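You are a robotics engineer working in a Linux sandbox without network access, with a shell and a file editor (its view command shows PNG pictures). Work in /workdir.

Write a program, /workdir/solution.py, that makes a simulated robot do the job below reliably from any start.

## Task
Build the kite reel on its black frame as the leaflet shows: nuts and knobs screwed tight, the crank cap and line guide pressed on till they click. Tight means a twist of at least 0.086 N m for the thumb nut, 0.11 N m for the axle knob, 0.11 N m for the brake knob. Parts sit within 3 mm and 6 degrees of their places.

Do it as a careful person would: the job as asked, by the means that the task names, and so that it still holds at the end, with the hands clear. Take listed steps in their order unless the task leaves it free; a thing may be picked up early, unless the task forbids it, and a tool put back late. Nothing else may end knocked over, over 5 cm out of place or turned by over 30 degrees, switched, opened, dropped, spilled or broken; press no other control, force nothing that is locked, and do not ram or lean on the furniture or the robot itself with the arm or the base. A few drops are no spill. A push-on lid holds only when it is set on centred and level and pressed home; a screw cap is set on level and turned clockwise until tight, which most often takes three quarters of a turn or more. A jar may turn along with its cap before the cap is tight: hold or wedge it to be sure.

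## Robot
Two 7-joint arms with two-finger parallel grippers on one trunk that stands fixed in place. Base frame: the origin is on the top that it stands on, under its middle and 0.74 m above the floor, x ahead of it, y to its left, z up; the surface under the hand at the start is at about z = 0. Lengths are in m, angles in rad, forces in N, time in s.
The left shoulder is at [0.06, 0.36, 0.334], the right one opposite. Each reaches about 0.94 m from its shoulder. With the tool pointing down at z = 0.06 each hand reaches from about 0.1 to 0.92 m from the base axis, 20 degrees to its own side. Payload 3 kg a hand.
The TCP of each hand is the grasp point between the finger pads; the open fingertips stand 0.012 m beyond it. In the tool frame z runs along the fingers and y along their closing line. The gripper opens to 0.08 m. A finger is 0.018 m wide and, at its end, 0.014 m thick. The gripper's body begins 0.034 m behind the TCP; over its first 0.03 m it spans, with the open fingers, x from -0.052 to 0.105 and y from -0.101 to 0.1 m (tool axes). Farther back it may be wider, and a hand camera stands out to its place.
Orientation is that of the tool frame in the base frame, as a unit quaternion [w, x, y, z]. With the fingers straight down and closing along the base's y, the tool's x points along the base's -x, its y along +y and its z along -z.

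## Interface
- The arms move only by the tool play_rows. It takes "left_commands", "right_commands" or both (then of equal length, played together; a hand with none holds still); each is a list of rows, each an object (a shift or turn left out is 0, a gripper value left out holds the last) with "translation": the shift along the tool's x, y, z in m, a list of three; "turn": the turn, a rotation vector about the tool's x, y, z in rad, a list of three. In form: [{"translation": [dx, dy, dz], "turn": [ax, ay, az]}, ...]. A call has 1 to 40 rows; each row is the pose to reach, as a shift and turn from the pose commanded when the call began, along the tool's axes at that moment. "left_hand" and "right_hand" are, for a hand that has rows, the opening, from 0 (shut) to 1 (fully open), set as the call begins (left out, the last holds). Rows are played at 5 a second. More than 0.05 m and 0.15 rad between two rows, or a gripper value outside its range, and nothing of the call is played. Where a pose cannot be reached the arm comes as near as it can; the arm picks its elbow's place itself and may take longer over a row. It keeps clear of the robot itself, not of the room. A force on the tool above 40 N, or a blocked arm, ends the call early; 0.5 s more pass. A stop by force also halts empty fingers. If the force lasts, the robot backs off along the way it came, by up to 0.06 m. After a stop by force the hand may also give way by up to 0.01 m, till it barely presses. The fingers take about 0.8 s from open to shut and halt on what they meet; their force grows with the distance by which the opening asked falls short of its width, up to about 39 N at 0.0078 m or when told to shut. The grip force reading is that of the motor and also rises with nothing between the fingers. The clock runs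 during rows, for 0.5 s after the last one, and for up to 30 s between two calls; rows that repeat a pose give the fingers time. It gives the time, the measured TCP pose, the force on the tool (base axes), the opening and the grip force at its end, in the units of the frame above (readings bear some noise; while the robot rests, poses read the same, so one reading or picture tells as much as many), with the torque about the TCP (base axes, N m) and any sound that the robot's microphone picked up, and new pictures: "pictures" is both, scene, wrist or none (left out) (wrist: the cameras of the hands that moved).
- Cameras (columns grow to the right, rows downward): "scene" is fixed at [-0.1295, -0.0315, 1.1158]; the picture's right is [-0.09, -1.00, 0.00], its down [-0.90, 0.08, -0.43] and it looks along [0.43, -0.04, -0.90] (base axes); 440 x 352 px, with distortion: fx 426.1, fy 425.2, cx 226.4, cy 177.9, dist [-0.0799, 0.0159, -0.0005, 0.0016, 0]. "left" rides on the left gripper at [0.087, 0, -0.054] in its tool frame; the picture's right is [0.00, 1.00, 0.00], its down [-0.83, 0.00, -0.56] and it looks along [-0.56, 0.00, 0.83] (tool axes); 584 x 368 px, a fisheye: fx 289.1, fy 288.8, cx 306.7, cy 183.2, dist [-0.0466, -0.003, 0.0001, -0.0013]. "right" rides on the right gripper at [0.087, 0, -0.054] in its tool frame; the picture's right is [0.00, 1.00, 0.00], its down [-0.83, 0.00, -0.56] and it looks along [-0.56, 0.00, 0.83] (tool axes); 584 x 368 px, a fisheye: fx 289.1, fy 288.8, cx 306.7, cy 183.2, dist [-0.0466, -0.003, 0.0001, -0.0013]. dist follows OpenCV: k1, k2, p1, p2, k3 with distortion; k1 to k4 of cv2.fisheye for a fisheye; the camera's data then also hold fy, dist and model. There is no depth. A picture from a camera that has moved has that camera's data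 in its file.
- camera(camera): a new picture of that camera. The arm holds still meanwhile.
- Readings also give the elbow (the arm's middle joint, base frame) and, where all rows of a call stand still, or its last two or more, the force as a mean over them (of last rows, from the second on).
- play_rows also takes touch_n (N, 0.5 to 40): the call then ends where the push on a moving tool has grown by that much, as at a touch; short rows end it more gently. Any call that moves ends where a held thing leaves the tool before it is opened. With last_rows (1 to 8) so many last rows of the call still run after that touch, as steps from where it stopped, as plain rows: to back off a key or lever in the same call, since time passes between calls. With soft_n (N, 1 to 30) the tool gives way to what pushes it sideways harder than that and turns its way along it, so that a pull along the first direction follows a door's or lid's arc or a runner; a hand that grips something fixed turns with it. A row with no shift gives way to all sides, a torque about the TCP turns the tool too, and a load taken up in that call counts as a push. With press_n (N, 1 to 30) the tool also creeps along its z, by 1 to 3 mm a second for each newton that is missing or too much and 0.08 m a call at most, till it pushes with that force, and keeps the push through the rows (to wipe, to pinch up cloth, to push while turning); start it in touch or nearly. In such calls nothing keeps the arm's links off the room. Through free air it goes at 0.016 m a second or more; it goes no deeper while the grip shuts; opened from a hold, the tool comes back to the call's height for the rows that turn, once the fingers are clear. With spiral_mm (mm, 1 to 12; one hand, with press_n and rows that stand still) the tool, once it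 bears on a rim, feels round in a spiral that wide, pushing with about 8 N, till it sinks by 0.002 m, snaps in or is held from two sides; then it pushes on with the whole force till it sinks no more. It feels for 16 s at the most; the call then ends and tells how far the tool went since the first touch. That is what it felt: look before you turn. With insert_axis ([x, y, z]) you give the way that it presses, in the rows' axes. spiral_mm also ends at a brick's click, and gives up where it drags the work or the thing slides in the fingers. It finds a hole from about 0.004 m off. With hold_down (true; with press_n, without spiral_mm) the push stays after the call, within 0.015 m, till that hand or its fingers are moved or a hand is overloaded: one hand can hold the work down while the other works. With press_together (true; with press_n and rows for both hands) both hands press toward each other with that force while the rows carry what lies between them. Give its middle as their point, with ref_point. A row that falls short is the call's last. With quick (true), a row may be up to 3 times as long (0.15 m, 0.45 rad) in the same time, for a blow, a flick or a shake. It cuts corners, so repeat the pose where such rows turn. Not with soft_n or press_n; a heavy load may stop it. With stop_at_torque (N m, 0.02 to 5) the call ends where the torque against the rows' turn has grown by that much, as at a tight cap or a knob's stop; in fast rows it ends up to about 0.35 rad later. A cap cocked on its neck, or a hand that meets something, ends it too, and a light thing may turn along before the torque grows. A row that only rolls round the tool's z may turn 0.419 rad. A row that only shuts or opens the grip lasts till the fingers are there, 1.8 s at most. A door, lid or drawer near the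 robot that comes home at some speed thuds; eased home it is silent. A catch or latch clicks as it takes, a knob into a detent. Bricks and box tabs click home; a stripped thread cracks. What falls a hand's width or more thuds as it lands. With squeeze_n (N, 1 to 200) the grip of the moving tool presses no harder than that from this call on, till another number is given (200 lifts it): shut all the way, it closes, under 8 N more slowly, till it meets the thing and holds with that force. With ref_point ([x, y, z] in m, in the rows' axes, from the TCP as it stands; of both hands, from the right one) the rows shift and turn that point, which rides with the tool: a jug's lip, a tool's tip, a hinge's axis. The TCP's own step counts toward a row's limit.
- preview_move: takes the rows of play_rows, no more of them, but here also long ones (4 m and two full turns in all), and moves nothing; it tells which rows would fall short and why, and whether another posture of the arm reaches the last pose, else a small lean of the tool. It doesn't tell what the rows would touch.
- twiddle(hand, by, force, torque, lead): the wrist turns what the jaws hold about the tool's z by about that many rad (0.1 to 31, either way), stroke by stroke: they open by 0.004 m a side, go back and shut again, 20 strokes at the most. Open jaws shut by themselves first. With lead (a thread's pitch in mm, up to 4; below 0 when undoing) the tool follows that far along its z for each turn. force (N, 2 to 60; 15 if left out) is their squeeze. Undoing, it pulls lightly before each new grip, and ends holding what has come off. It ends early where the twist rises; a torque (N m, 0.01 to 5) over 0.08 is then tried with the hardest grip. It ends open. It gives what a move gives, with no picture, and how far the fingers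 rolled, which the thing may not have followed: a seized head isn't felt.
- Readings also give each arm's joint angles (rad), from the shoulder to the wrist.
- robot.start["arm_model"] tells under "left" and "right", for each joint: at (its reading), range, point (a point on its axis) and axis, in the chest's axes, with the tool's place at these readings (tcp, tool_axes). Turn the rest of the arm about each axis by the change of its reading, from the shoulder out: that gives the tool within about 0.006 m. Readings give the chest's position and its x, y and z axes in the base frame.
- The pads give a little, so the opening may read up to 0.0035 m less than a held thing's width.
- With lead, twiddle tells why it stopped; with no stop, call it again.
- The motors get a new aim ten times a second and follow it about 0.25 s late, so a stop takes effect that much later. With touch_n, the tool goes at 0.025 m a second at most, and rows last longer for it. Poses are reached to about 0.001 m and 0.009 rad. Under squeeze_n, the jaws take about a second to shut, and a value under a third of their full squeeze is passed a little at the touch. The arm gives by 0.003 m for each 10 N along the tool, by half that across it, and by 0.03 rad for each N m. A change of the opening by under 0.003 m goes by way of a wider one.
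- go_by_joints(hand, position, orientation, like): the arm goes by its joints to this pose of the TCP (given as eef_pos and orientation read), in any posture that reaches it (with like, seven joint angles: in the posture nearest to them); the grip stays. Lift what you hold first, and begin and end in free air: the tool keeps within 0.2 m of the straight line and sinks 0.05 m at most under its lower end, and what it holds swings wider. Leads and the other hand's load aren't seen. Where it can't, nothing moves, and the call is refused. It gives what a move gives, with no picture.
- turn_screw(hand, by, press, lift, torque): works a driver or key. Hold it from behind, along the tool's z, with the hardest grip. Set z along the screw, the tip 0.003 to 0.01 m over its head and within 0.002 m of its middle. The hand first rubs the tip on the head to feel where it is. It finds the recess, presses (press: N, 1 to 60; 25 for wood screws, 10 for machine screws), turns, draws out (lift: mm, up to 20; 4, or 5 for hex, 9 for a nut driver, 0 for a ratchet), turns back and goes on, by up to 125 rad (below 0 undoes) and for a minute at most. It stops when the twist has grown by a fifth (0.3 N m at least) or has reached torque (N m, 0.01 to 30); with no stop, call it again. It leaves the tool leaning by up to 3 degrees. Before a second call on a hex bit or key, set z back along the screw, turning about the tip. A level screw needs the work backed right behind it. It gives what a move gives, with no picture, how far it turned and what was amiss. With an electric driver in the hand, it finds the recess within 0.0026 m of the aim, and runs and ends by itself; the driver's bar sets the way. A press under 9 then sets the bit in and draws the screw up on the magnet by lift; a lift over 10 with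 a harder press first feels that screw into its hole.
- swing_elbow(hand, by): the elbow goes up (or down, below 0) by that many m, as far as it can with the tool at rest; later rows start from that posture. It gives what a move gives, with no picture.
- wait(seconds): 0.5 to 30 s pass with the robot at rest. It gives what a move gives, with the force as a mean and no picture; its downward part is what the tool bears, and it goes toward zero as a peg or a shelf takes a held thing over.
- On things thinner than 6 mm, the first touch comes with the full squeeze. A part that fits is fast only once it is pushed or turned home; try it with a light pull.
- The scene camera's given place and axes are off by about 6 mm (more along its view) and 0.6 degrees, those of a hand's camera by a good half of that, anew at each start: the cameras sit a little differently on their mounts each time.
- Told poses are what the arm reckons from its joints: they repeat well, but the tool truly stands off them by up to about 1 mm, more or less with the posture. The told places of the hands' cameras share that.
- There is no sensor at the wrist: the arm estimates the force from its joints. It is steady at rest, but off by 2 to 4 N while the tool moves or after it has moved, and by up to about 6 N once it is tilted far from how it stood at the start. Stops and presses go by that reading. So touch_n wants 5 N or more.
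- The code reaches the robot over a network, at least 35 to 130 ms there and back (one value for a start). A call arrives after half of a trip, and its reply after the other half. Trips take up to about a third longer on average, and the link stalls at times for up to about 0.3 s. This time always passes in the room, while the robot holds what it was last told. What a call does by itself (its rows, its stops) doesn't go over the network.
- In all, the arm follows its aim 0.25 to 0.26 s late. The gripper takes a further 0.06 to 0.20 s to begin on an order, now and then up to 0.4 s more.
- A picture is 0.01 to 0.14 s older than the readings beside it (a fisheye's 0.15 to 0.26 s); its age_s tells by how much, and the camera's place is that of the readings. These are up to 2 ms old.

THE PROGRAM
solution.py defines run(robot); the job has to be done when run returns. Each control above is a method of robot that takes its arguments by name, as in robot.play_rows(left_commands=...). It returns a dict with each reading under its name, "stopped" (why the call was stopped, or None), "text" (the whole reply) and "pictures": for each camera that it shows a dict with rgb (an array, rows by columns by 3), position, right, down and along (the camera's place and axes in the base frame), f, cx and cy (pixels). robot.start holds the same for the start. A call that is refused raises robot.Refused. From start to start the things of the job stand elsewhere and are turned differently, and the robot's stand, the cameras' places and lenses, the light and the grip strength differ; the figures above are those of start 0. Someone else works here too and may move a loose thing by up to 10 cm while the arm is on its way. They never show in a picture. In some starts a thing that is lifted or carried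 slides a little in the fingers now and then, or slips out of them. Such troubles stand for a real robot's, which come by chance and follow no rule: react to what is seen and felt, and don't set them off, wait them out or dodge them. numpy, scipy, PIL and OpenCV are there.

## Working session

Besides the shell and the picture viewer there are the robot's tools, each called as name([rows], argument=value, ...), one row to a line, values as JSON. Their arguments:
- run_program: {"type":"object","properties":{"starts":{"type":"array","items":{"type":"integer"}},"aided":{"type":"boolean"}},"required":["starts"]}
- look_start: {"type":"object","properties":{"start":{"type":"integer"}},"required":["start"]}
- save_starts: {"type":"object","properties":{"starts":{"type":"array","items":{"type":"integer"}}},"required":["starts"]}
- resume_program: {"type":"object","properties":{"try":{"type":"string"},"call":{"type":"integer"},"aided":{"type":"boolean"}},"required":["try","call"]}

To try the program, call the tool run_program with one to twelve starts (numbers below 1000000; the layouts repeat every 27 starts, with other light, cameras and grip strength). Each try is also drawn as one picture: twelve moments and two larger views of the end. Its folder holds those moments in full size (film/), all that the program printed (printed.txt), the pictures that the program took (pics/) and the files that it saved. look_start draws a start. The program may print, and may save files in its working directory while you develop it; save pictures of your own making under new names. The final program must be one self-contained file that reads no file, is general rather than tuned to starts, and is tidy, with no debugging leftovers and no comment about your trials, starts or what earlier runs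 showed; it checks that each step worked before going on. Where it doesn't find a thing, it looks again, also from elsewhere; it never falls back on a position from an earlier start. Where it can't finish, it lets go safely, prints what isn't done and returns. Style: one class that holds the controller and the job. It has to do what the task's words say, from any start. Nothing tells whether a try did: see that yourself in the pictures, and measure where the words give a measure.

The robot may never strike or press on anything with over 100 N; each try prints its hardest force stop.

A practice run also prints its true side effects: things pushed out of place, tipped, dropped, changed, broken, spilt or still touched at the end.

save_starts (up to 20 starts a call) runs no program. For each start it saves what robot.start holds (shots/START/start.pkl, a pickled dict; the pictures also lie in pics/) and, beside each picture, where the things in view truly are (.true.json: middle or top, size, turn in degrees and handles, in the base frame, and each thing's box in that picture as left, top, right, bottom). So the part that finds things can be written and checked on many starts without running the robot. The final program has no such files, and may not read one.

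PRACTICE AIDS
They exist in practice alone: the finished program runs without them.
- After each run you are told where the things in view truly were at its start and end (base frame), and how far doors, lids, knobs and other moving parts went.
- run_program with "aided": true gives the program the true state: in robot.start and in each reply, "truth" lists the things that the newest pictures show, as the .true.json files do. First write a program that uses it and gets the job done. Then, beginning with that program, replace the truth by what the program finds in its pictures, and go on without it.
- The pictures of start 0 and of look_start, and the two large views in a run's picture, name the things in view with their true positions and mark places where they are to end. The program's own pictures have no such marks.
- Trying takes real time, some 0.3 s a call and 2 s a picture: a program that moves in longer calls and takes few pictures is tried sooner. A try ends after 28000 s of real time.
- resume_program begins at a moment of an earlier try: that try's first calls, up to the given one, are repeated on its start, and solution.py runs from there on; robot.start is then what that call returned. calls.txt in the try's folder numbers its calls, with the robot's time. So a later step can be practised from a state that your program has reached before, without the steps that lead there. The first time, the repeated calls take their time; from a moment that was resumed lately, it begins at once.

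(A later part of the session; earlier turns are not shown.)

```bash
cd /workdir; cat src/a_head.py src/b_shapes.py src/c_robot.py src/d_geom.py src/e_kin.py src/c_job.py src/k_class.py
```

```text
"""Builds the kite reel on its frame with two arms, guided by the two hand cameras.

The hands survey the table, calibrate their cameras on the frame and then fit the parts in the
leaflet's order. Every part is found again just before it is gripped, measured in the fingers,
and checked by touch and by sight once it is in place. Lengths are in m and angles in rad.
"""
from itertools import permutations, product
from types import SimpleNamespace

import cv2
import numpy as np
from scipy import ndimage
from scipy.spatial import cKDTree
from scipy.spatial.transform import Rotation

SIDE = {"left": 1.0, "right": -1.0}
OTHER = {"left": "right", "right": "left"}
UP = np.array([0.0, 0.0, 1.0])

# Shapes are lists of upright solids (x, y, a, b, bottom, top), given in mm: a box with half
# sides a and b, or a cylinder of radius a where b is 0. A negative a marks an opening or a
# ring on a top face.
STUD_RADIUS, CRANK_RADIUS = 0.0402, 0.0575
STUD_ANGLES = np.radians([60.0, 180.0, 300.0])
STUDS = [(1000 * STUD_RADIUS * np.cos(a), 1000 * STUD_RADIUS * np.sin(a)) for a in STUD_ANGLES]
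SHAPES = {name: np.array(solids) / 1000 for name, solids in {
    "jig": [(0, -47.2, 31.7, 171.8, 0, 6.1), (0, 110.8, 11.8, 2.8, 6.1, 18.3)]
    + [(x, y, 3.5, 0, 6.1, 6.9) for x in (-24, 24) for y in (-210.1, 116.1)]
    + [(x, y, 4.4, 15, 6.1, 18.3) for x in (-20.1, 20.1) for y in (-75, 80.1)],
    "bar": [(0, -47, 14, 153, 6, 20), (0, -148, 12, 52, 6, 31)],
    "axle": [(0, 0, 4, 0, 20, 78.4), (0, 0, 3, 0, 78.4, 88.9)],
    "brake post": [(0, -86.1, 8, 0, 20, 65.2), (0, -86.1, 3, 0, 65.2, 76.3)],
    "socket": [(0, 92.1, 9.5, 7.7, 20, 31.3), (0, 92.1, -6.2, -4.2, 31.4, 31.4)],
    "stand": [(0, 0, 19, 19, 0, 18)],
    "leaflet": [(2 + z * 0.45, 0, 4, 212, 0, z + 8) for z in range(0, 270, 10)],
    "unseen": [(650, 100, 290, 600, 0, 270)],
    "spacer": [(0, 0, 10.9, 0, 0.5, 9.7), (0, 0, -4.4, 0, 9.8, 9.8)],
    "bearing": [(0, 0, 10.9, 0, 0, 6.5)] + [(0, 0, -r, 0, 7.7, 7.7) for r in (8.5, 6.7, 4.2)],
    "studded flange": [(0, 0, 69.7, 0, 0, 4.2), (0, 0, 16.9, 0, 4.2, 21.9), (0, 0, -11.4, 0, 22, 22)]
    + [(x, y, 2.5, 0, 4.2, 43.2) for x, y in STUDS],
    "spool": [(0, 0, 58.1, 0, 1.4, 26.2), (0, 0, -43.8, 0, 26.3, 26.3)],
    "crank flange": [(0, 0, 69.7, 0, 0, 3.9), (0, 0, 16.8, 0, 3.9, 15.7), (0, 0, -11.3, 0, 15.8, 15.8),
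                     (1000 * CRANK_RADIUS, 0, 3.4, 0, 3.9, 46.2)]
    + [(x, y, -3, 0, 4, 4) for x, y in STUDS],
    "thumb nut": [(0, 0, 9.6, 0, 0.8, 10.8), (0, 0, 9, 0, 10.8, 15.9)],
    "axle knob": [(0, 0, 15, 0, 0.6, 12.3), (0, 0, 14.5, 0, 12.3, 19.2)],
    "crank grip": [(0, 0, 9.9, 0, 0.8, 33.6), (0, 0, -4.4, 0, 33.7, 33.7)],
    "crank cap": [(0, 0, 7.8, 0, 0.5, 11.1)],
    "brake knob": [(0, 0, 20, 0, 1.2, 2.6), (0, 0, 12, 0, 2.6, 12.4), (0, 0, 11.5, 0, 12.4, 21.1)],
    "line guide": [(0, 0, 5.5, 4, 1.1, 10.6), (0, 0, 10.5, 5.4, 10.6, 39.1)],
}.items()}


# The arm: offsets from joint to joint, and balls (x, y, z, radius) that cover each link.
SHOULDER = np.array([0.06, 0.36, 0.334])
LINKS = np.array([[0, 0, 0], [0, 0, 0], [0, 0, 0.316], [0.0825, 0, 0], [-0.0825, 0, 0.384],
                  [0, 0, 0], [-0.088, 0, 0]])
TOOL_LENGTH = 0.207
LINK_BALLS = {link: np.array(balls) / 1000 for link, balls in {
    1: [(0, 55, 0, 65), (0, -55, 0, 65), (0, 0, 90, 62), (0, 0, 160, 60), (0, 0, 230, 60)],
    3: [(0, 55, 0, 58), (0, -55, 0, 58)],
    4: [(0, 0, -310, 60), (0, 0, -250, 60), (0, 30, -200, 55), (0, 75, -150, 35),
        (0, 80, -100, 35), (0, 80, -50, 40), (0, 65, 0, 55)],
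    5: [(0, 0, 0, 50)],
    6: [(0, 0, -250, 48), (0, 0, -200, 48), (0, 0, -140, 48), (0, 60, -125, 30), (0, -60, -125, 30),
        (0, -70, -65, 36), (0, -35, -67, 38), (-12, 0, -67, 42), (0, 35, -67, 38), (0, 70, -65, 36),
        (87, 0, -56, 21), (55, 0, -75, 12), (0, 30, -10, 24), (0, -30, -10, 24)],
}.items()}
RADII = np.concatenate([balls[:, 3] for balls in LINK_BALLS.values()])
UPPER_ARM, FOREARM, WRIST, GRIPPER, FINGERS = 0, 5, 14, 20, 27
TRUNK = np.array(
    [(x, side * (360 + y), z, radius) for side in (1, -1) for x, y, z, radius in (
        (60, 0, 30, 75), (60, 0, 90, 70), (60, 0, 150, 62), (60, 0, 210, 62), (60, 0, 270, 65),
        (-20, 35, 20, 65), (-20, -35, 20, 65), (-20, 0, 70, 65))]
    + [(0, 0, 30, 55), (0, 0, 80, 55), (40, 0, 110, 35)]
    + [(-20 - z / 20, 0, z, 30) for z in range(150, 1000, 50)]) / 1000
PARKED = np.array([-1.1, -0.3, 0.0, 2.2, 0.0, 1.24, -0.3])
JOINT_MARGINS = np.array([0.04, 0.04, 0.04, 0.11, 0.04, 0.04])
FINGERTIP, FULL_OPENING, ARM_MARGIN = 0.012, 0.08, 0.045
CAMERA_PITCH, LENS_CIRCLE, EDGE_TRUST = -0.5982, 1.0, 1.0

def rot(axis, angle):
    """Rotation matrices about the x (0), y (1) or z (2) axis."""
    angle = np.asarray(angle, float)
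    i, j = (axis + 1) % 3, (axis + 2) % 3
    matrix = np.zeros(angle.shape + (3, 3))
    matrix[..., axis, axis] = 1
    matrix[..., i, i] = matrix[..., j, j] = np.cos(angle)
    matrix[..., j, i], matrix[..., i, j] = np.sin(angle), -np.sin(angle)
    return matrix


def wrap(angle, period=2 * np.pi):
    return (angle + period / 2) % period - period / 2


def heading(yaw):
    return np.array([np.cos(yaw), np.sin(yaw), 0.0])


def tool_axes(yaw, lean=0.0):
    """The tool pointing down with its camera looking along yaw; lean swings the tips that way."""
    return rot(2, yaw) @ rot(1, -lean) @ np.diag([-1.0, 1.0, -1.0])


def tool_yaw(axes):
    return np.arctan2(-axes[0, 1], axes[1, 1])


def make_pose(position, yaw=0.0):
    """A pose is (x, y, z, yaw, tilt about x, tilt about y)."""
    return np.r_[position, yaw, 0.0, 0.0]


def pose_axes(pose):
    return rot(2, pose[..., 3]) @ rot(0, pose[..., 4]) @ rot(1, pose[..., 5])


def toppled(pose):
    return pose_axes(pose)[2, 2] < 0.7


def part_depth(kind, axes):
    """How far below the middle of its foot a part with these axes reaches."""
    _, _, a, b, bottom, top = grown(SHAPES[kind], 0.0).T
    side = np.where(b > 0, a * abs(axes[2, 0]) + b * abs(axes[2, 1]), a * np.hypot(*axes[2, :2]))
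    return max(0.0, (side - np.minimum(bottom * axes[2, 2], top * axes[2, 2])).max())


def resting_pose(kind, middle, angles):
    """The pose of a part that rests at these angles with its middle over this spot."""
    axes = pose_axes(np.r_[middle, angles])
    return np.r_[middle[:2] - axes[:2, 2] * HEIGHT[kind] / 2, middle[2] + part_depth(kind, axes), angles]


def middle_of(part):
    return part.pose[:3] + pose_axes(part.pose)[:, 2] * HEIGHT[part.kind] / 2


def pose_grid(pose, shift, step, turn=0.0, turn_step=1.0):
    """Poses on a grid round this one, which is the middle entry."""
    shifts = np.arange(-round(shift / step), round(shift / step) + 1) * step
    turns = np.arange(-round(turn / turn_step), round(turn / turn_step) + 1) * turn_step
    grid = np.meshgrid(shifts, shifts, 0.0, turns, 0.0, 0.0, indexing="ij")
    return pose + np.stack(grid, -1).reshape(-1, 6)


def grown(solids, margin):
    solids = solids[solids[:, 2] > 0]
    return solids + margin * np.c_[np.zeros((len(solids), 2)), np.ones(len(solids)),
                                   solids[:, 3] > 0, -np.ones(len(solids)), np.ones(len(solids))]


def moved(solids, x=0.0, y=0.0, z=0.0):
    return solids + [x, y, 0, 0, z, z]


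def hand_solids(opening):
    """The gripper as boxes in the tool's frame: fingertips, finger roots, body, fitting, camera."""
    gap = opening / 2
    fingers = [(0, side * (gap + middle), width, thickness, back, front) for side in (-1, 1)
               for middle, width, thickness, back, front in
               ((0.007, 0.009, 0.007, -0.012, 0.012), (0.014, 0.0105, 0.012, -0.034, -0.012))]
    return np.array(fingers + [(0, 0, 0.024, 0.1, -0.1, -0.034), (0, 0, 0.033, 0.103, -0.1, -0.05),
                               (-0.04, 0, 0.012, 0.018, -0.085, -0.046),
                               (0.087, 0, 0.018, 0.014, -0.075, -0.036)])


def hand_depth(axes):
    """How far below the TCP the gripper's lowest corner lies."""
    x, _, a, _, _, front = hand_solids(0.0).T
    return (a * abs(axes[2, 0]) - x * axes[2, 0] - front * axes[2, 2]).max()


def edges_of(solids, eye):
    """Points and tangents along the rings, and along the solids' outlines as seen from the eye."""
    points, tangents = [], []

    def line(start, end):
        start, end = np.array(start), np.array(end)
        count = int(np.clip(np.linalg.norm(end - start) / 0.00151, 2, 30))
        points.append(start + (np.arange(count)[:, None] + 0.5) / count * (end - start))
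        tangents.append(np.tile((end - start) / np.linalg.norm(end - start), (count, 1)))

    def arc(x, y, z, radius, first, last):
        count = 2 + int(np.clip(radius / 0.0012, 2, 20) * (last - first))
        angles = first + (np.arange(count) + 0.5) / count * (last - first)
        points.append(np.c_[x + radius * np.cos(angles), y + radius * np.sin(angles), 0 * angles + z])
        tangents.append(np.c_[-np.sin(angles), np.cos(angles), 0 * angles])

    for x, y, a, b, bottom, top in solids:
        if b:
            corners = [(x - a, y - b), (x + a, y - b), (x + a, y + b), (x - a, y + b)]
            facing = [eye[0] < x - a, eye[1] < y - b, eye[0] > x + a, eye[1] > y + b]
            for k, corner in enumerate(corners):
                z = bottom if facing[k] else top
                line((*corners[k - 1], z), (*corner, z))
                if a > 0 and facing[k] != facing[(k + 1) % 4]:
                    line((*corner, bottom), (*corner, top))
        elif a < 0:
            arc(x, y, top, -a, 0.0, 2 * np.pi)
        else:
            towards = np.arctan2(eye[1] - y, eye[0] - x)
            half = np.arccos(min(1.0, a / (np.hypot(eye[0] - x, eye[1] - y) + 1e-9)))
            arc(x, y, bottom, a, towards - half, towards + half)
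            arc(x, y, top, a, towards + half, towards - half + 2 * np.pi)
            for angle in (towards - half, towards + half):
                flank = x + a * np.cos(angle), y + a * np.sin(angle)
                line((*flank, bottom), (*flank, top))
    return np.vstack(points), np.vstack(tangents)


def hidden(points, eye, solids):
    """Which points have one of the solids between them and the eye."""
    x, y, a, b, bottom, top = grown(solids, -0.0002).T
    start = points[..., None, :] - np.c_[x, y, (bottom + top) / 2]
    way = (eye - points)[..., None, :] + 1e-12
    half = np.c_[a, np.where(b > 0, b, a), (top - bottom) / 2]
    first, second = (-half - start) / way, (half - start) / way
    enter, leave = np.minimum(first, second).max(-1), np.maximum(first, second).min(-1)
    length = (way[..., :2] ** 2).sum(-1)
    nearest = -(start[..., :2] * way[..., :2]).sum(-1) / length
    miss = ((start[..., :2] + nearest[..., None] * way[..., :2]) ** 2).sum(-1)
    chord = np.sqrt(np.maximum(a * a - miss, 0) / length)
    enter = np.where(b > 0, enter, np.maximum(enter, nearest - chord))
    leave = np.where(b > 0, leave, np.minimum(leave, nearest + chord))
    return (np.maximum(enter, 0) < np.minimum(leave, 1)).any(-1)



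def name_colours(image):
    """Each pixel's colour, as an index into PALETTE, and its lightness beside the table's wood."""
    logs = np.log(image + 6)
    tones = np.dstack([logs[..., 0] - logs[..., 1], logs[..., 2] - logs[..., 1], logs[..., 1]])
    woody = (np.abs(tones - WOOD_TONE) < [0.2, 0.25, 1.0]).all(-1)
    tones -= np.median(tones[woody], axis=0) if woody.sum() > 500 else WOOD_TONE
    colours = (tones[..., :2] @ PALETTE.T - (PALETTE ** 2).sum(1) / 2).argmax(-1)
    colours[(colours == WOOD) & (tones[..., 1] > 0.08) & (tones[..., 2] < -0.4)] = BROWN
    return colours, tones[..., 2]


def thing(kind, pose, state, **more):
    return SimpleNamespace(kind=kind, pose=pose, state=state, **more)


def distance(first, second):
    """The distance between two places or poses as seen from above."""
    return np.linalg.norm(first[:2] - second[:2])


def top_points(solids, step=0.004):
    """Points that cover the top faces of the solids."""
    points = []
    for x, y, a, b, _, top in solids[solids[:, 2] > 0]:
        across, along = np.meshgrid(*(np.linspace(-1, 1, int(2 * half / step) + 3)
                                      for half in (a, b or a)))
        shrink = 1.0 if b else np.maximum(1.0, np.hypot(across, along))
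        points.append(np.c_[(x + a * across / shrink).ravel(),
                            (y + (b or a) * along / shrink).ravel(), np.full(across.size, top)])
    return np.vstack(points)


def joint_frames(hand, joints):
    """The place and axes of each joint's frame; the last one is the tool's."""
    joints = np.asarray(joints, float)
    place = np.broadcast_to(SHOULDER * [1, SIDE[hand], 1], joints.shape[:-1] + (3,))
    axes, frames = np.eye(3), []
    for k in range(7):
        place = place + axes @ LINKS[k]
        axes = axes @ (rot(1, joints[..., k]) if k % 2 else rot(2, -SIDE[hand] * joints[..., k]))
        frames.append((place, axes))
    return frames[:6] + [(place + TOOL_LENGTH * axes[..., 2], axes)]


def arm_balls(hand, joints):
    frames = joint_frames(hand, joints)
    return np.concatenate([frames[k][0][..., None, :] + balls[:, :3] @ frames[k][1].swapaxes(-1, -2)
                           for k, balls in LINK_BALLS.items()], -2)


def ball_gap(centres, radii, other_centres, other_radii):
    distances = np.linalg.norm(centres[..., :, None, :] - other_centres[..., None, :, :], axis=-1)
    return (distances - radii[:, None] - other_radii).min((-1, -2))


def rest_posture(hand, work):
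    """The arm's rest while the other works there; close by, the shoulder turns its narrow side to it."""
    ahead, across = work[0] - SHOULDER[0], SHOULDER[1] - SIDE[hand] * work[1]
    if np.hypot(ahead, across) > 0.3:
        return PARKED
    facing = np.arctan2(across, ahead)
    swing = wrap(facing + 1.1, np.pi) - 1.1
    return np.array([swing, -0.15 * np.cos(facing - swing), -1.4 - swing, 1.9, 0.0, 1.24, -0.3])


def postures(hand, position, axes, rolls):
    """Closed-form inverse kinematics: four postures for each angle of the last joint."""
    sense = -SIDE[hand]
    rolls = np.repeat(rolls, 4)
    wrist_way, shoulder_way = np.resize([1, 1, -1, -1], len(rolls)), np.resize([1, -1], len(rolls))
    flange = axes @ rot(2, -sense * rolls)
    wrist = position - TOOL_LENGTH * axes[:, 2] - flange @ LINKS[6]
    reach = SHOULDER * [1, SIDE[hand], 1] - wrist
    upper, fore = LINKS[2] + LINKS[3], LINKS[4]
    lengths = np.linalg.norm(upper), np.linalg.norm(fore)
    with np.errstate(invalid="ignore"):
        elbow = (np.arccos(((reach ** 2).sum(1) - upper @ upper - fore @ fore) / 2 / np.prod(lengths))
                 + np.arctan2(upper[0], upper[2]) - np.arctan2(fore[0], fore[2]))
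        from_elbow = -rot(1, -elbow) @ upper - fore
        from_flange = np.einsum("nij,ni->nj", flange, reach)
        bend = (wrist_way * np.arccos(from_elbow[:, 2] / np.hypot(*from_flange[:, ::2].T))
                - np.arctan2(from_flange[:, 0], from_flange[:, 2]))
    bend = wrap(bend - 1.3) + 1.3
    from_wrist = np.einsum("nij,nj->ni", rot(1, bend), from_flange)
    twist = wrap(np.arctan2(from_elbow[:, 1], from_elbow[:, 0])
                 - np.arctan2(from_wrist[:, 1], from_wrist[:, 0]))
    arm = flange @ rot(1, -bend) @ rot(2, -twist) @ rot(1, -elbow)
    return np.c_[sense * np.arctan2(shoulder_way * arm[:, 1, 2], shoulder_way * arm[:, 0, 2]),
                 shoulder_way * np.arccos(np.clip(arm[:, 2, 2], -1, 1)),
                 sense * np.arctan2(shoulder_way * arm[:, 2, 1], -shoulder_way * arm[:, 2, 0]),
                 elbow, sense * twist, bend, rolls]

INSPECTION_HEIGHT, TRAVEL_HEIGHT, SURVEY_HEIGHT = 0.135, 0.17, 0.33
STATIONS = ((0.3, 0.65), (0.42, 0.45), (0.38, 0.2), (0.28, 0.05), (0.3, -0.2))
SURVEY = ((0.36, 0.58, 0), (0.33, 0.08, 0), (0.24, 0.14, np.pi), (0.36, 0.1, np.pi), (0.46, 0.36, np.pi),
          (0.33, 0.64, np.pi))

# Colours are (log red/green, log blue/green), counted from the table's wood.
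WOOD_TONE = np.array([0.3, -0.47, 4.8], np.float32)
WOOD, GREY, RED, YELLOW, ORANGE, TEAL, BLUE, GREEN, BROWN = range(9)
PALETTE = np.array([(0, 0), (-0.22, 0.38), (0.8, 0.31), (-0.04, -0.8), (0.44, -0.43), (-0.9, 0.3),
                    (-0.75, 0.9), (-0.7, -0.38)], np.float32)
COLOURS = {"spacer": GREY, "studded flange": BLUE, "bearing": GREY, "spool": GREY, "crank flange": RED,
           "thumb nut": YELLOW, "axle knob": GREY, "crank grip": GREY, "crank cap": GREEN,
           "brake knob": ORANGE, "line guide": TEAL}
BLACK_KINDS = ("axle knob", "crank grip")
CELL = 0.004
TABLE_GRID = np.stack(np.meshgrid(np.arange(-0.1, 0.9, CELL), np.arange(-1, 1, CELL), 0.0,
                                  indexing="ij"), -1)[:, :, 0]
FRAME_KINDS = ("jig", "bar", "axle", "brake post", "socket")
SYMMETRY = {"studded flange": 2 * np.pi / 3, "crank flange": 2 * np.pi, "line guide": np.pi}
RADIUS = {kind: solids[:, 2].max() for kind, solids in SHAPES.items()}
HEIGHT = {kind: solids[:, 5].max() for kind, solids in SHAPES.items()}

# A grip is the part's width there and the fingertips' height over its foot.
GRIPS = {"spacer": (0.022, 0.002), "studded flange": (0.034, 0.013), "bearing": (0.022, 0.003),
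         "spool": (0.015, 0.015), "crank flange": (0.034, 0.006), "thumb nut": (0.019, 0.006),
         "axle knob": (0.03, 0.007), "crank grip": (0.02, 0.018), "crank cap": (0.016, 0.003),
         "brake knob": (0.026, 0.007), "line guide": (0.022, 0.013)}
SPOOL_WALL = 0.0502
LARGE = ("studded flange", "spool", "crank flange")
TOPPLING = ("thumb nut", "axle knob", "crank grip", "crank cap", "brake knob", "line guide")
LYING = {"brake knob": [(2.0, 0.0)], "line guide": [(np.pi / 2, 0.0), (0.0, np.pi / 2)]}
YAWS = np.arange(-12, 12) * np.pi / 12
LEANS = (0.0, -0.2, 0.2, -0.35, 0.35, 0.42, -0.5, -0.6, -0.7, -0.8, -0.9, -1.0)
RIGHTING_LEANS = (0.42, -0.9)

# A post is its place beside the axle, whether it turns with the reel, and its shape.
POSTS = {"axle": ((0.0, 0.0), False, SHAPES["axle"]),
         "brake post": ((0.0, -0.0861), False, moved(SHAPES["brake post"], y=0.0861)),
         "socket": ((0.0, 0.0921), False, moved(SHAPES["socket"], y=-0.0921)),
         "studs": ((0.0, 0.0), True, np.vstack([SHAPES["axle"], moved(SHAPES["studded flange"][3:], z=0.03)])),
         "pin": ((CRANK_RADIUS, 0.0), True, np.array([[0, 0, 0.0034, 0, 0.064, 0.106]])),
         **{f"stud {k + 1}": (np.array(stud) / 1000, True, np.array([[0, 0, 0.0025, 0, 0.064, 0.0732]]))
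            for k, stud in enumerate(STUDS)}}

# The leaflet's steps: the part, its post, and the height of its foot when it is let go and when home.
STEPS = [SimpleNamespace(kind=kind, post=post, let_go=let_go, seat=seat) for kind, post, let_go, seat in (
    ("spacer", "axle", 0.045, 0.02), ("studded flange", "axle", 0.032, 0.03),
    ("bearing", "axle", 0.049, 0.046), ("spool", "studs", 0.034, 0.034),
    ("crank flange", "studs", 0.06, 0.06), ("bearing", "axle", 0.073, 0.07),
    ("thumb nut", "stud 1", 0.069, 0.064), ("thumb nut", "stud 2", 0.069, 0.064),
    ("thumb nut", "stud 3", 0.069, 0.064), ("axle knob", "axle", 0.0845, 0.078),
    ("crank grip", "pin", 0.064, 0.064), ("crank cap", "pin", 0.1005, 0.099),
    ("brake knob", "brake post", 0.0725, 0.066), ("line guide", "socket", 0.025, 0.022))]

# A screw has a pitch, a twist to reach, the squeeze that can give it, and the angle of one stroke.
SCREWS = {"thumb nut": (0.0008, 0.086, 20.0, 1.5), "axle knob": (0.001, 0.11, 24.0, 3.6),
          "brake knob": (0.001, 0.11, 28.0, 3.6)}
THREAD_TURN = 12 * np.pi

# The reel is built with its crank over the frame's bar, so that pressing the cap on cannot tip it.
BUILDING_YAW, FINAL_YAW = 1.75, np.pi


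CAMERA_AXES = rot(1, CAMERA_PITCH) @ rot(2, np.pi / 2)
TOPS = {kind: top_points(solids, 0.008 if kind == "leaflet" else 0.004)
        for kind, solids in SHAPES.items()}


class ReelBuilder:
    """The robot's controller and the job of building the reel."""

    def __init__(self, robot):
        self.robot, self.reading = robot, robot.start
        self.limits = np.array(robot.start["arm_model"]["left"]["range"])
        self.aim = {hand: (self.tcp(hand), self.tool(hand)) for hand in SIDE}
        self.mount = {hand: np.zeros(6) for hand in SIDE}
        self.held, self.resting = {hand: None for hand in SIDE}, set()
        self.fixtures, self.parts = [thing("unseen", np.zeros(6), "fixed")], []
        self.edge_distance = self.frame = self.reel_yaw = None
        self.tried, self.dropped = [], set()
```

```bash
cd /workdir; cat src/m_motion.py src/v_vision.py
```

```text
    # ---------------------------------------------------------------- readings and plain moves

    def call(self, control, **arguments):
        self.reading = getattr(self.robot, control)(**arguments)
        return self.reading

    def tcp(self, hand):
        return np.array(self.reading[hand + "_eef_pos"])

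    def tool(self, hand):
        return Rotation.from_quat(np.roll(self.reading[hand + "_orientation"], -1)).as_matrix()

    def joints(self, hand):
        return np.array(self.reading[hand + "_joint angles"])

    def width(self, hand):
        return self.reading[hand + "_grip_width"]

    def took_aim(self, hand, position=None, axes=None):
        """Notes the commanded pose, from which rows count; after a stop it is the measured one."""
        if position is None or np.linalg.norm(position - self.tcp(hand)) > 0.015:
            position, axes = self.tcp(hand), self.tool(hand)
        self.aim[hand] = position, axes

    def move(self, hand, position, axes=None, step=0.04, rest=0, **options):
        """Moves the tool along a straight line; tells whether it went the whole way."""
        start, frame = self.aim[hand]
        axes = frame if axes is None else axes
        shift, turn = (position - start) @ frame, Rotation.from_matrix(frame.T @ axes).as_rotvec()
        count = min(40 - rest, 1 + int(max(np.linalg.norm(shift) / step, np.linalg.norm(turn) / 0.1)))
        rows = [{"translation": (shift * share).tolist(), "turn": (turn * share).tolist()}
                for share in np.minimum(np.arange(1, count + rest + 1) / count, 1)]
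        reply = self.call("play_rows", **{hand + "_commands": rows}, **options)
        short = "out of reach" in reply["text"]
        self.took_aim(hand, None if reply["stopped"] or short or "press_n" in options else position, axes)
        return not (reply["stopped"] or short and np.linalg.norm(position - self.tcp(hand)) > 0.003)

    def shift(self, hand, by, **options):
        return self.move(hand, self.aim[hand][0] + by, **options)

    def set_opening(self, hand, opening):
        share = float(np.clip(opening / FULL_OPENING, 0, 1))
        self.shift(hand, np.zeros(3), rest=2, **{hand + "_hand": share})

    def shut(self, hand, squeeze):
        self.shift(hand, np.zeros(3), rest=5, squeeze_n=squeeze, **{hand + "_hand": 0.0})

    def settle(self, hand, position, axes):
        """Nudges the tool until the measured pose is this one; joint friction leaves it short."""
        for _ in range(7):
            miss = position - self.tcp(hand)
            turn = Rotation.from_matrix(axes @ self.tool(hand).T).as_rotvec()
            if np.abs(miss / [1, 1, 2.5]).max() < 0.00026 and np.abs(turn).max() < 0.007:
                return
            self.move(hand, self.aim[hand][0] + 0.6 * miss,
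                      Rotation.from_rotvec(0.5 * turn).as_matrix() @ self.aim[hand][1])

    # ---------------------------------------------------------------- planning the way

    def obstacles(self, things=None, without=None):
        """Points on top of these things, or of everything that stands on the table."""
        return np.vstack([np.array([[9.0, 9.0, -1.0]])] + [
            item.pose[:3] + TOPS[item.kind] @ pose_axes(item.pose).T
            for item in things or self.fixtures + self.parts if item is not without and item.state != "held"])

    @staticmethod
    def hand_gap(position, axes, opening, points):
        """The least distance between the points and the gripper on its way down to this pose."""
        points = points[(np.abs(points[:, :2] - position[:2]) < 0.17).all(1)]
        if axes[2, 2] > -0.999:
            points = np.vstack([points - depth * UP for depth in (0, 0.01, 0.02, 0.035, 0.05, 0.07, 0.1)])
        local = (points - position) @ axes
        local = local[(np.abs(local[:, :2]) < 0.13).all(1) & (local[:, 2] < 0.04)][:, None]
        x, y, a, b, _, front = hand_solids(opening).T
        outside = np.stack([np.abs(local[..., 0] - x) - a, np.abs(local[..., 1] - y) - b,
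                            local[..., 2] - front], -1)
        gaps = np.linalg.norm(np.maximum(outside, 0), axis=-1) + np.minimum(outside.max(-1), 0)
        return gaps.min(initial=0.025)

    @staticmethod
    def robot_gap(hand, joints, other_joints):
        """The arm's least distance from the trunk, the other arm and itself."""
        balls = arm_balls(hand, joints)[..., :FINGERS, :]
        centres = np.vstack([TRUNK[:, :3], arm_balls(OTHER[hand], other_joints)])
        radii, sizes = RADII[:FINGERS], np.r_[TRUNK[:, 3], RADII + ARM_MARGIN]
        return np.min([
            ball_gap(balls[..., FOREARM:, :], radii[FOREARM:], centres, sizes),
            ball_gap(balls[..., WRIST:, :], radii[WRIST:], balls[..., :FOREARM, :], radii[:FOREARM]),
            ball_gap(balls[..., GRIPPER:, :], radii[GRIPPER:], balls[..., FOREARM:WRIST - 1, :],
                     radii[FOREARM:WRIST - 1])], axis=0)

    def posture(self, hand, position, axes, room, roll_room=0.15):
        """The plainest posture above this pose from which the tool can come straight down to it.

        Returns the joint angles and their cost, or None if no posture is clear all the way.
        """
        rolls = np.arange(*self.limits[6], 0.05)
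        joints = np.array([postures(hand, np.r_[position[:2], z], axes, rolls)
                           for z in np.linspace(max(position[2], TRAVEL_HEIGHT), position[2], 4)])
        margins = np.minimum(joints - self.limits[:, 0], self.limits[:, 1] - joints)
        margins = np.nan_to_num(margins - np.r_[JOINT_MARGINS, roll_room], nan=-1.0)
        either_shoulder = margins.reshape(4, -1, 2, 7).max(2).min(0).repeat(2, 0)
        margins = np.minimum(margins[0], either_shoulder)
        usable = (margins > 0).all(1) & (np.ptp(joints[..., 4], axis=0) < 1.5)
        if not usable.any():
            return None
        costs = (np.abs(joints[0][:, [2, 4]]).sum(1) + 4 * np.maximum(0.2 - margins, 0).sum(1))[usable]
        order = np.argsort(costs)
        order = np.r_[order[:8], order[8::4]]
        joints, costs = joints[:, usable][:, order], costs[order]
        table_gaps = room.query(arm_balls(hand, joints[-1])[:, :GRIPPER])[0] - RADII[:GRIPPER]
        robot_gaps = self.robot_gap(hand, joints, rest_posture(OTHER[hand], position))
        gaps = np.minimum(robot_gaps.min(0), table_gaps.min(1) - 0.01)
        costs = np.where(gaps > 0.003, costs + 30 * np.maximum(0.03 - gaps, 0), np.inf)
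        return (joints[0, costs.argmin()], costs.min()) if np.isfinite(costs.min()) else None

    def way_gap(self, hand, start, end, room):
        """The least clearance of the arm and its load on a straight way in joint space."""
        joints = np.linspace(start, end, 2 + int(np.abs(end - start).max() / 0.07))
        balls = arm_balls(hand, joints)
        gaps = [self.robot_gap(hand, joints, self.joints(OTHER[hand])).min(),
                (room.query(balls)[0] - RADII).min(), (balls[..., 2] - RADII).min() - 0.06]
        if held := self.held[hand]:
            place, axes = joint_frames(hand, joints)[6]
            rims = edges_of(SHAPES[held.part.kind], UP)[0][::12] @ held.axes.T + held.offset
            rims = place[:, None] + rims @ axes.swapaxes(-1, -2)
            gaps += [room.query(rims)[0].min(),
                     ball_gap(rims, np.zeros(rims.shape[1]), TRUNK[:, :3], TRUNK[:, 3]).min()]
        return min(gaps)

    def clear_way(self, hand, start, goal):
        """The stops of a short and roomy way between two postures, or else of the least narrow one."""
        room = cKDTree(self.obstacles())
        wanted = min(0.025, *(self.way_gap(hand, end, end, room) - 0.004 for end in (start, goal)))

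        def candidates():
            yield np.array([start, goal])
            stations = [found[0] for (x, y), z in product(STATIONS, (0.2, 0.34))
                        if (found := self.posture(hand, np.array([x, y * SIDE[hand], z]),
                                                  tool_axes(0.0), room))]
            detours = [np.array([start, *stops, goal]) for count in (1, 2)
                       for stops in permutations(stations, count)]
            detours.sort(key=lambda way: np.linalg.norm(np.diff(way[:, :6], axis=0), axis=1).sum())
            yield from detours[:60]

        narrow = []
        for way in candidates():
            way[:, 6] = np.linspace(start[6], goal[6], len(way))
            gap = min(self.way_gap(hand, a, b, room) for a, b in zip(way, way[1:]))
            if gap >= wanted:
                return way
            if gap >= wanted - 0.017:
                narrow.append((gap - 0.003 * len(way), way))
        return max(narrow, key=lambda entry: entry[0], default=(0, None))[1]

    def go_to_joints(self, hand, goal):
        """Goes to a posture on a checked way, in stages short enough for the arm to keep to it."""
        way = self.clear_way(hand, self.joints(hand), goal)
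        return way is not None and all(
            self.go_stage(hand, joints) for a, b in zip(way, way[1:])
            for joints in np.linspace(a, b, 2 + int(np.abs(b - a)[:6].max() / 1.2))[1:])

    def go_stage(self, hand, goal):
        """Goes by the joints; where that is refused, the tool is led along the same way by rows."""
        place, axes = joint_frames(hand, goal)[6]
        try:
            reply = self.call("go_by_joints", hand=hand, position=place.tolist(), like=goal.tolist(),
                              orientation=np.roll(Rotation.from_matrix(axes).as_quat(), 1).tolist())
        except self.robot.Refused:
            return all(self.move(hand, *joint_frames(hand, joints)[6])
                       for joints in np.linspace(self.joints(hand), goal, 6)[1:])
        self.took_aim(hand, None if reply["stopped"] else place, axes)
        return not reply["stopped"]

    def rise(self, hand, height):
        if self.aim[hand][0][2] < height - 0.002:
            self.shift(hand, UP * (height - self.aim[hand][0][2]))

    def park(self, hand, rest=PARKED):
        """Takes the arm to its rest at the side, trying again from higher up if it must."""
        if np.abs(self.joints(hand) - rest).max() < 0.2:
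            return
        if rest_posture(hand, self.tcp(OTHER[hand])) is not PARKED and hand in self.resting:
            self.park(OTHER[hand])
        for height in (TRAVEL_HEIGHT, 0.26, SURVEY_HEIGHT):
            self.rise(hand, height)
            if self.go_to_joints(hand, rest):
                self.resting.add(hand)
                return
        raise RuntimeError(f"the {hand} arm finds no way to its rest")

    def travel(self, hand, position, axes, above=0.0, roll_room=0.15, limit=np.inf):
        """Takes the tool over the things on the table and down to this pose, or to above it."""
        found = self.posture(hand, position, axes, cKDTree(self.obstacles()), roll_room)
        if not found or found[1] > limit:
            return False
        rest = rest_posture(OTHER[hand], position)
        if rest is not PARKED or OTHER[hand] not in self.resting:
            self.park(OTHER[hand], rest)
        self.rise(hand, TRAVEL_HEIGHT)
        self.resting.discard(hand)
        return (self.go_to_joints(hand, found[0])
                and (position[2] >= TRAVEL_HEIGHT or self.move(hand, position + above * UP, axes)))

    # ---------------------------------------------------------------- cameras

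    def make_view(self, hand, picture):
        """Bundles a hand camera's picture with its lens, its told place and the tool's pose."""
        axes = np.array([picture["right"], picture["down"], picture["along"]], float).T
        axes = Rotation.from_matrix(axes).as_matrix()
        image = cv2.GaussianBlur(picture["rgb"].astype(np.float32), (0, 0), 0.6)
        colours, lightness = name_colours(image)
        return SimpleNamespace(
            hand=hand, axes=axes, place=np.array(picture["position"], float),
            focus=np.array([picture["f"], picture["fy"]]),
            middle=np.array([picture["cx"], picture["cy"]]), dist=np.array(picture["dist"]),
            image=image, colours=colours, lightness=lightness, tcp=self.tcp(hand),
            tool=axes @ CAMERA_AXES.T, opening=self.width(hand), held=self.held[hand],
            time=self.reading["time"])

    def look(self, hand):
        self.call("wait", seconds=0.5)
        return self.make_view(hand, self.robot.camera(camera=hand)["pictures"][hand])

    def eye(self, view, mount=None):
        """The camera's true place and axes: the told ones, corrected by the calibration."""
        mount = self.mount[view.hand] if mount is None else mount
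        return (view.place + view.axes @ mount[:3],
                view.axes @ Rotation.from_rotvec(mount[3:]).as_matrix())

    def project(self, view, points, mount=None):
        place, axes = self.eye(view, mount)
        local = (points - place) @ axes
        across = np.hypot(local[..., 0], local[..., 1]) + 1e-12
        angle = np.arctan2(across, local[..., 2])
        bent = angle * np.polyval(np.r_[view.dist[::-1], 1.0], np.minimum(angle, 1.4) ** 2)
        return local[..., :2] * (bent / across)[..., None] * view.focus + view.middle

    def on_plane(self, view, pixels, height):
        """Where the rays of these pixels meet the level plane at that height."""
        flat = (np.asarray(pixels, float) - view.middle) / view.focus
        bent = np.linalg.norm(flat, axis=-1) + 1e-12
        angle = bent
        for _ in range(8):
            angle = bent / np.polyval(np.r_[view.dist[::-1], 1.0], angle ** 2)
        place, axes = self.eye(view)
        rays = np.concatenate([flat * (np.sin(angle) / bent)[..., None],
                               np.cos(angle)[..., None]], -1) @ axes.T
        return place + rays * ((height - place[2]) / np.minimum(rays[..., 2], -1e-3))[..., None]

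    def in_sight(self, view, points, past_load=True):
        """Which points lie in the picture, hidden neither by the hand nor by what it holds."""
        pixels = self.project(view, points)
        rows, columns = view.image.shape[:2]
        seen = ((pixels > 3) & (pixels < [columns - 4, rows - 4])).all(-1)
        seen &= np.linalg.norm((pixels - view.middle) / view.focus, axis=-1) < LENS_CIRCLE
        place = self.eye(view)[0]
        gripper = hand_solids(view.opening)[:-1] + [0, 0, 0.001, 0.001, 0, 0.001]
        seen &= ~hidden((points - view.tcp) @ view.tool, (place - view.tcp) @ view.tool, gripper)
        if view.held and past_load:
            origin, axes = view.tcp + view.tool @ view.held.offset, view.tool @ view.held.axes
            seen &= ~hidden((points - origin) @ axes, (place - origin) @ axes,
                            grown(SHAPES[view.held.part.kind], 0.002))
        return seen

    # ---------------------------------------------------------------- fitting shapes to edges

    def outline(self, view, solids, pose, cover=(), past_load=True):
        """The points and tangents of the solids' edges that this view can see."""
        axes = pose_axes(pose)
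        place = (self.eye(view)[0] - pose[:3]) @ axes
        points, tangents = edges_of(solids, place)
        seen = ~hidden(points, place, np.vstack([solids, *cover]))
        seen &= self.in_sight(view, pose[:3] + points @ axes.T, past_load)
        return points[seen], tangents[seen]

    def profiles(self, view, points, tangents, poses, steps):
        """Edge strength across each outline point, at these steps in pixels, for each pose."""
        axes = np.swapaxes(pose_axes(poses), -1, -2)
        world = poses[..., None, :3] + points @ axes
        pixels = self.project(view, world)
        along = self.project(view, world + 1e-4 * tangents @ axes) - pixels
        normals = along[..., ::-1] * [1, -1] / (np.linalg.norm(along, axis=-1)[..., None] + 1e-12)
        spots = (pixels[..., None, :] + normals[..., None, :] * steps[:, None]).astype(np.float32)
        spots = spots.reshape((len(poses), -1, 2) if poses.ndim > 1 else (-1, len(steps), 2))
        colours = cv2.remap(view.image, spots, None, cv2.INTER_CUBIC, None, cv2.BORDER_REPLICATE)
        colours = colours.reshape(pixels.shape[:-1] + (len(steps), 3))
        change = (colours[..., 2:, :] - colours[..., :-2, :]) / (steps[2] - steps[0])
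        grey = change.mean(-1)
        strength = np.sqrt(grey ** 2 + 2 * ((change - grey[..., None]) ** 2).sum(-1))
        return pixels, normals, strength / (colours.mean((-1, -2))[..., None] + 40)

    def best_pose(self, view, solids, poses, cover=(), past_load=True):
        """Of several poses, the one whose outline lies best on the picture's edges."""
        middle = poses[len(poses) // 2]
        points, tangents = self.outline(view, solids, middle, cover, past_load)
        if len(points) < 8:
            return middle, 0.0
        thin = slice(None, None, 1 + len(points) // 250)
        strength = self.profiles(view, points[thin], tangents[thin], poses,
                                 np.array([-1.0, 0.0, 1.0]))[2][..., 0]
        scores = (strength / (strength + 0.06)).mean(-1)
        return poses[scores.argmax()], scores.max()

    def match(self, view, solids, pose, reach, cover=(), past_load=True):
        """Pairs each outline point with the strongest edge within reach pixels of it."""
        points, tangents = self.outline(view, solids, pose, cover, past_load)
        if len(points) < 4:
            return None
        steps = np.arange(-reach - 1, reach + 1.01, 0.5)
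        pixels, normals, strength = self.profiles(view, points, tangents, pose, steps)
        before, here, after = strength[:, :-2], strength[:, 1:-1], strength[:, 2:]
        steps = steps[2:-2]
        peaks = here * (here >= before) * (here > after)
        rows = np.arange(len(points))
        best = rows, (peaks * np.exp(-0.5 * (steps / reach) ** 2)).argmax(1)
        curve = np.minimum(before[best] - 2 * here[best] + after[best], -1e-9)
        shift = steps[best[1]] + 0.25 * np.clip((before[best] - after[best]) / curve, -1, 1)
        return SimpleNamespace(view=view, points=points, normals=normals,
                               pixels=pixels + normals * shift[:, None],
                               weights=peaks[best] ** 2 / (peaks[best] ** 2 + 0.04 ** 2))

    def solve(self, matches, pose, prior, spread, scale, mount_spread=(0.0,) * 6):
        """Robust least squares for a pose, and for the camera's mount where that is left free.

        Returns the pose, the mount and the share of the outline that lies on an edge.
        """
        hand = matches[0].view.hand
        state, prior = np.r_[pose, self.mount[hand]], np.r_[prior, np.zeros(6)]
        spread = np.r_[spread, mount_spread]
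        free = np.flatnonzero(spread)
        strengths = np.concatenate([m.weights for m in matches])

        def misses(x):
            axes = pose_axes(x[:6])
            return np.concatenate([
                ((self.project(m.view, x[:3] + m.points @ axes.T,
                               x[6:] if m.view.hand == hand else None) - m.pixels)
                 * m.normals).sum(1) for m in matches])

        miss = misses(state)
        slopes = np.array([(misses(state + 1e-5 * np.eye(12)[k]) - miss) / 1e-5 for k in free]).T
        for softness in (3.0, 1.5, 1.0, 1.0):
            weights = EDGE_TRUST * strengths / (1 + (miss / (scale * softness)) ** 2) ** 2
            stiffness = slopes.T @ (slopes * weights[:, None]) + np.diag(spread[free] ** -2.0)
            pull = slopes.T @ (weights * miss) + (state - prior)[free] / spread[free] ** 2
            state[free] -= np.linalg.solve(stiffness, pull)
            miss = misses(state)
        return state[:6], state[6:], float(np.mean(strengths * (np.abs(miss) < 0.9)))

    def fit(self, views, solids, pose, spread, cover=(), reach=3.0, past_load=True):
        """Refines the pose of the solids on the edges in these views; also gives the fit's worth."""
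        prior, worth = pose.copy(), 0.0
        for reach, scale in ((reach, reach / 2), (2.0, 0.9), (1.5, 0.6)):
            matches = [m for view in views
                       if (m := self.match(view, solids, pose, reach, cover, past_load))]
            if not matches:
                return prior, 0.0
            pose, _, worth = self.solve(matches, pose, prior, spread, scale)
        return pose, worth
```

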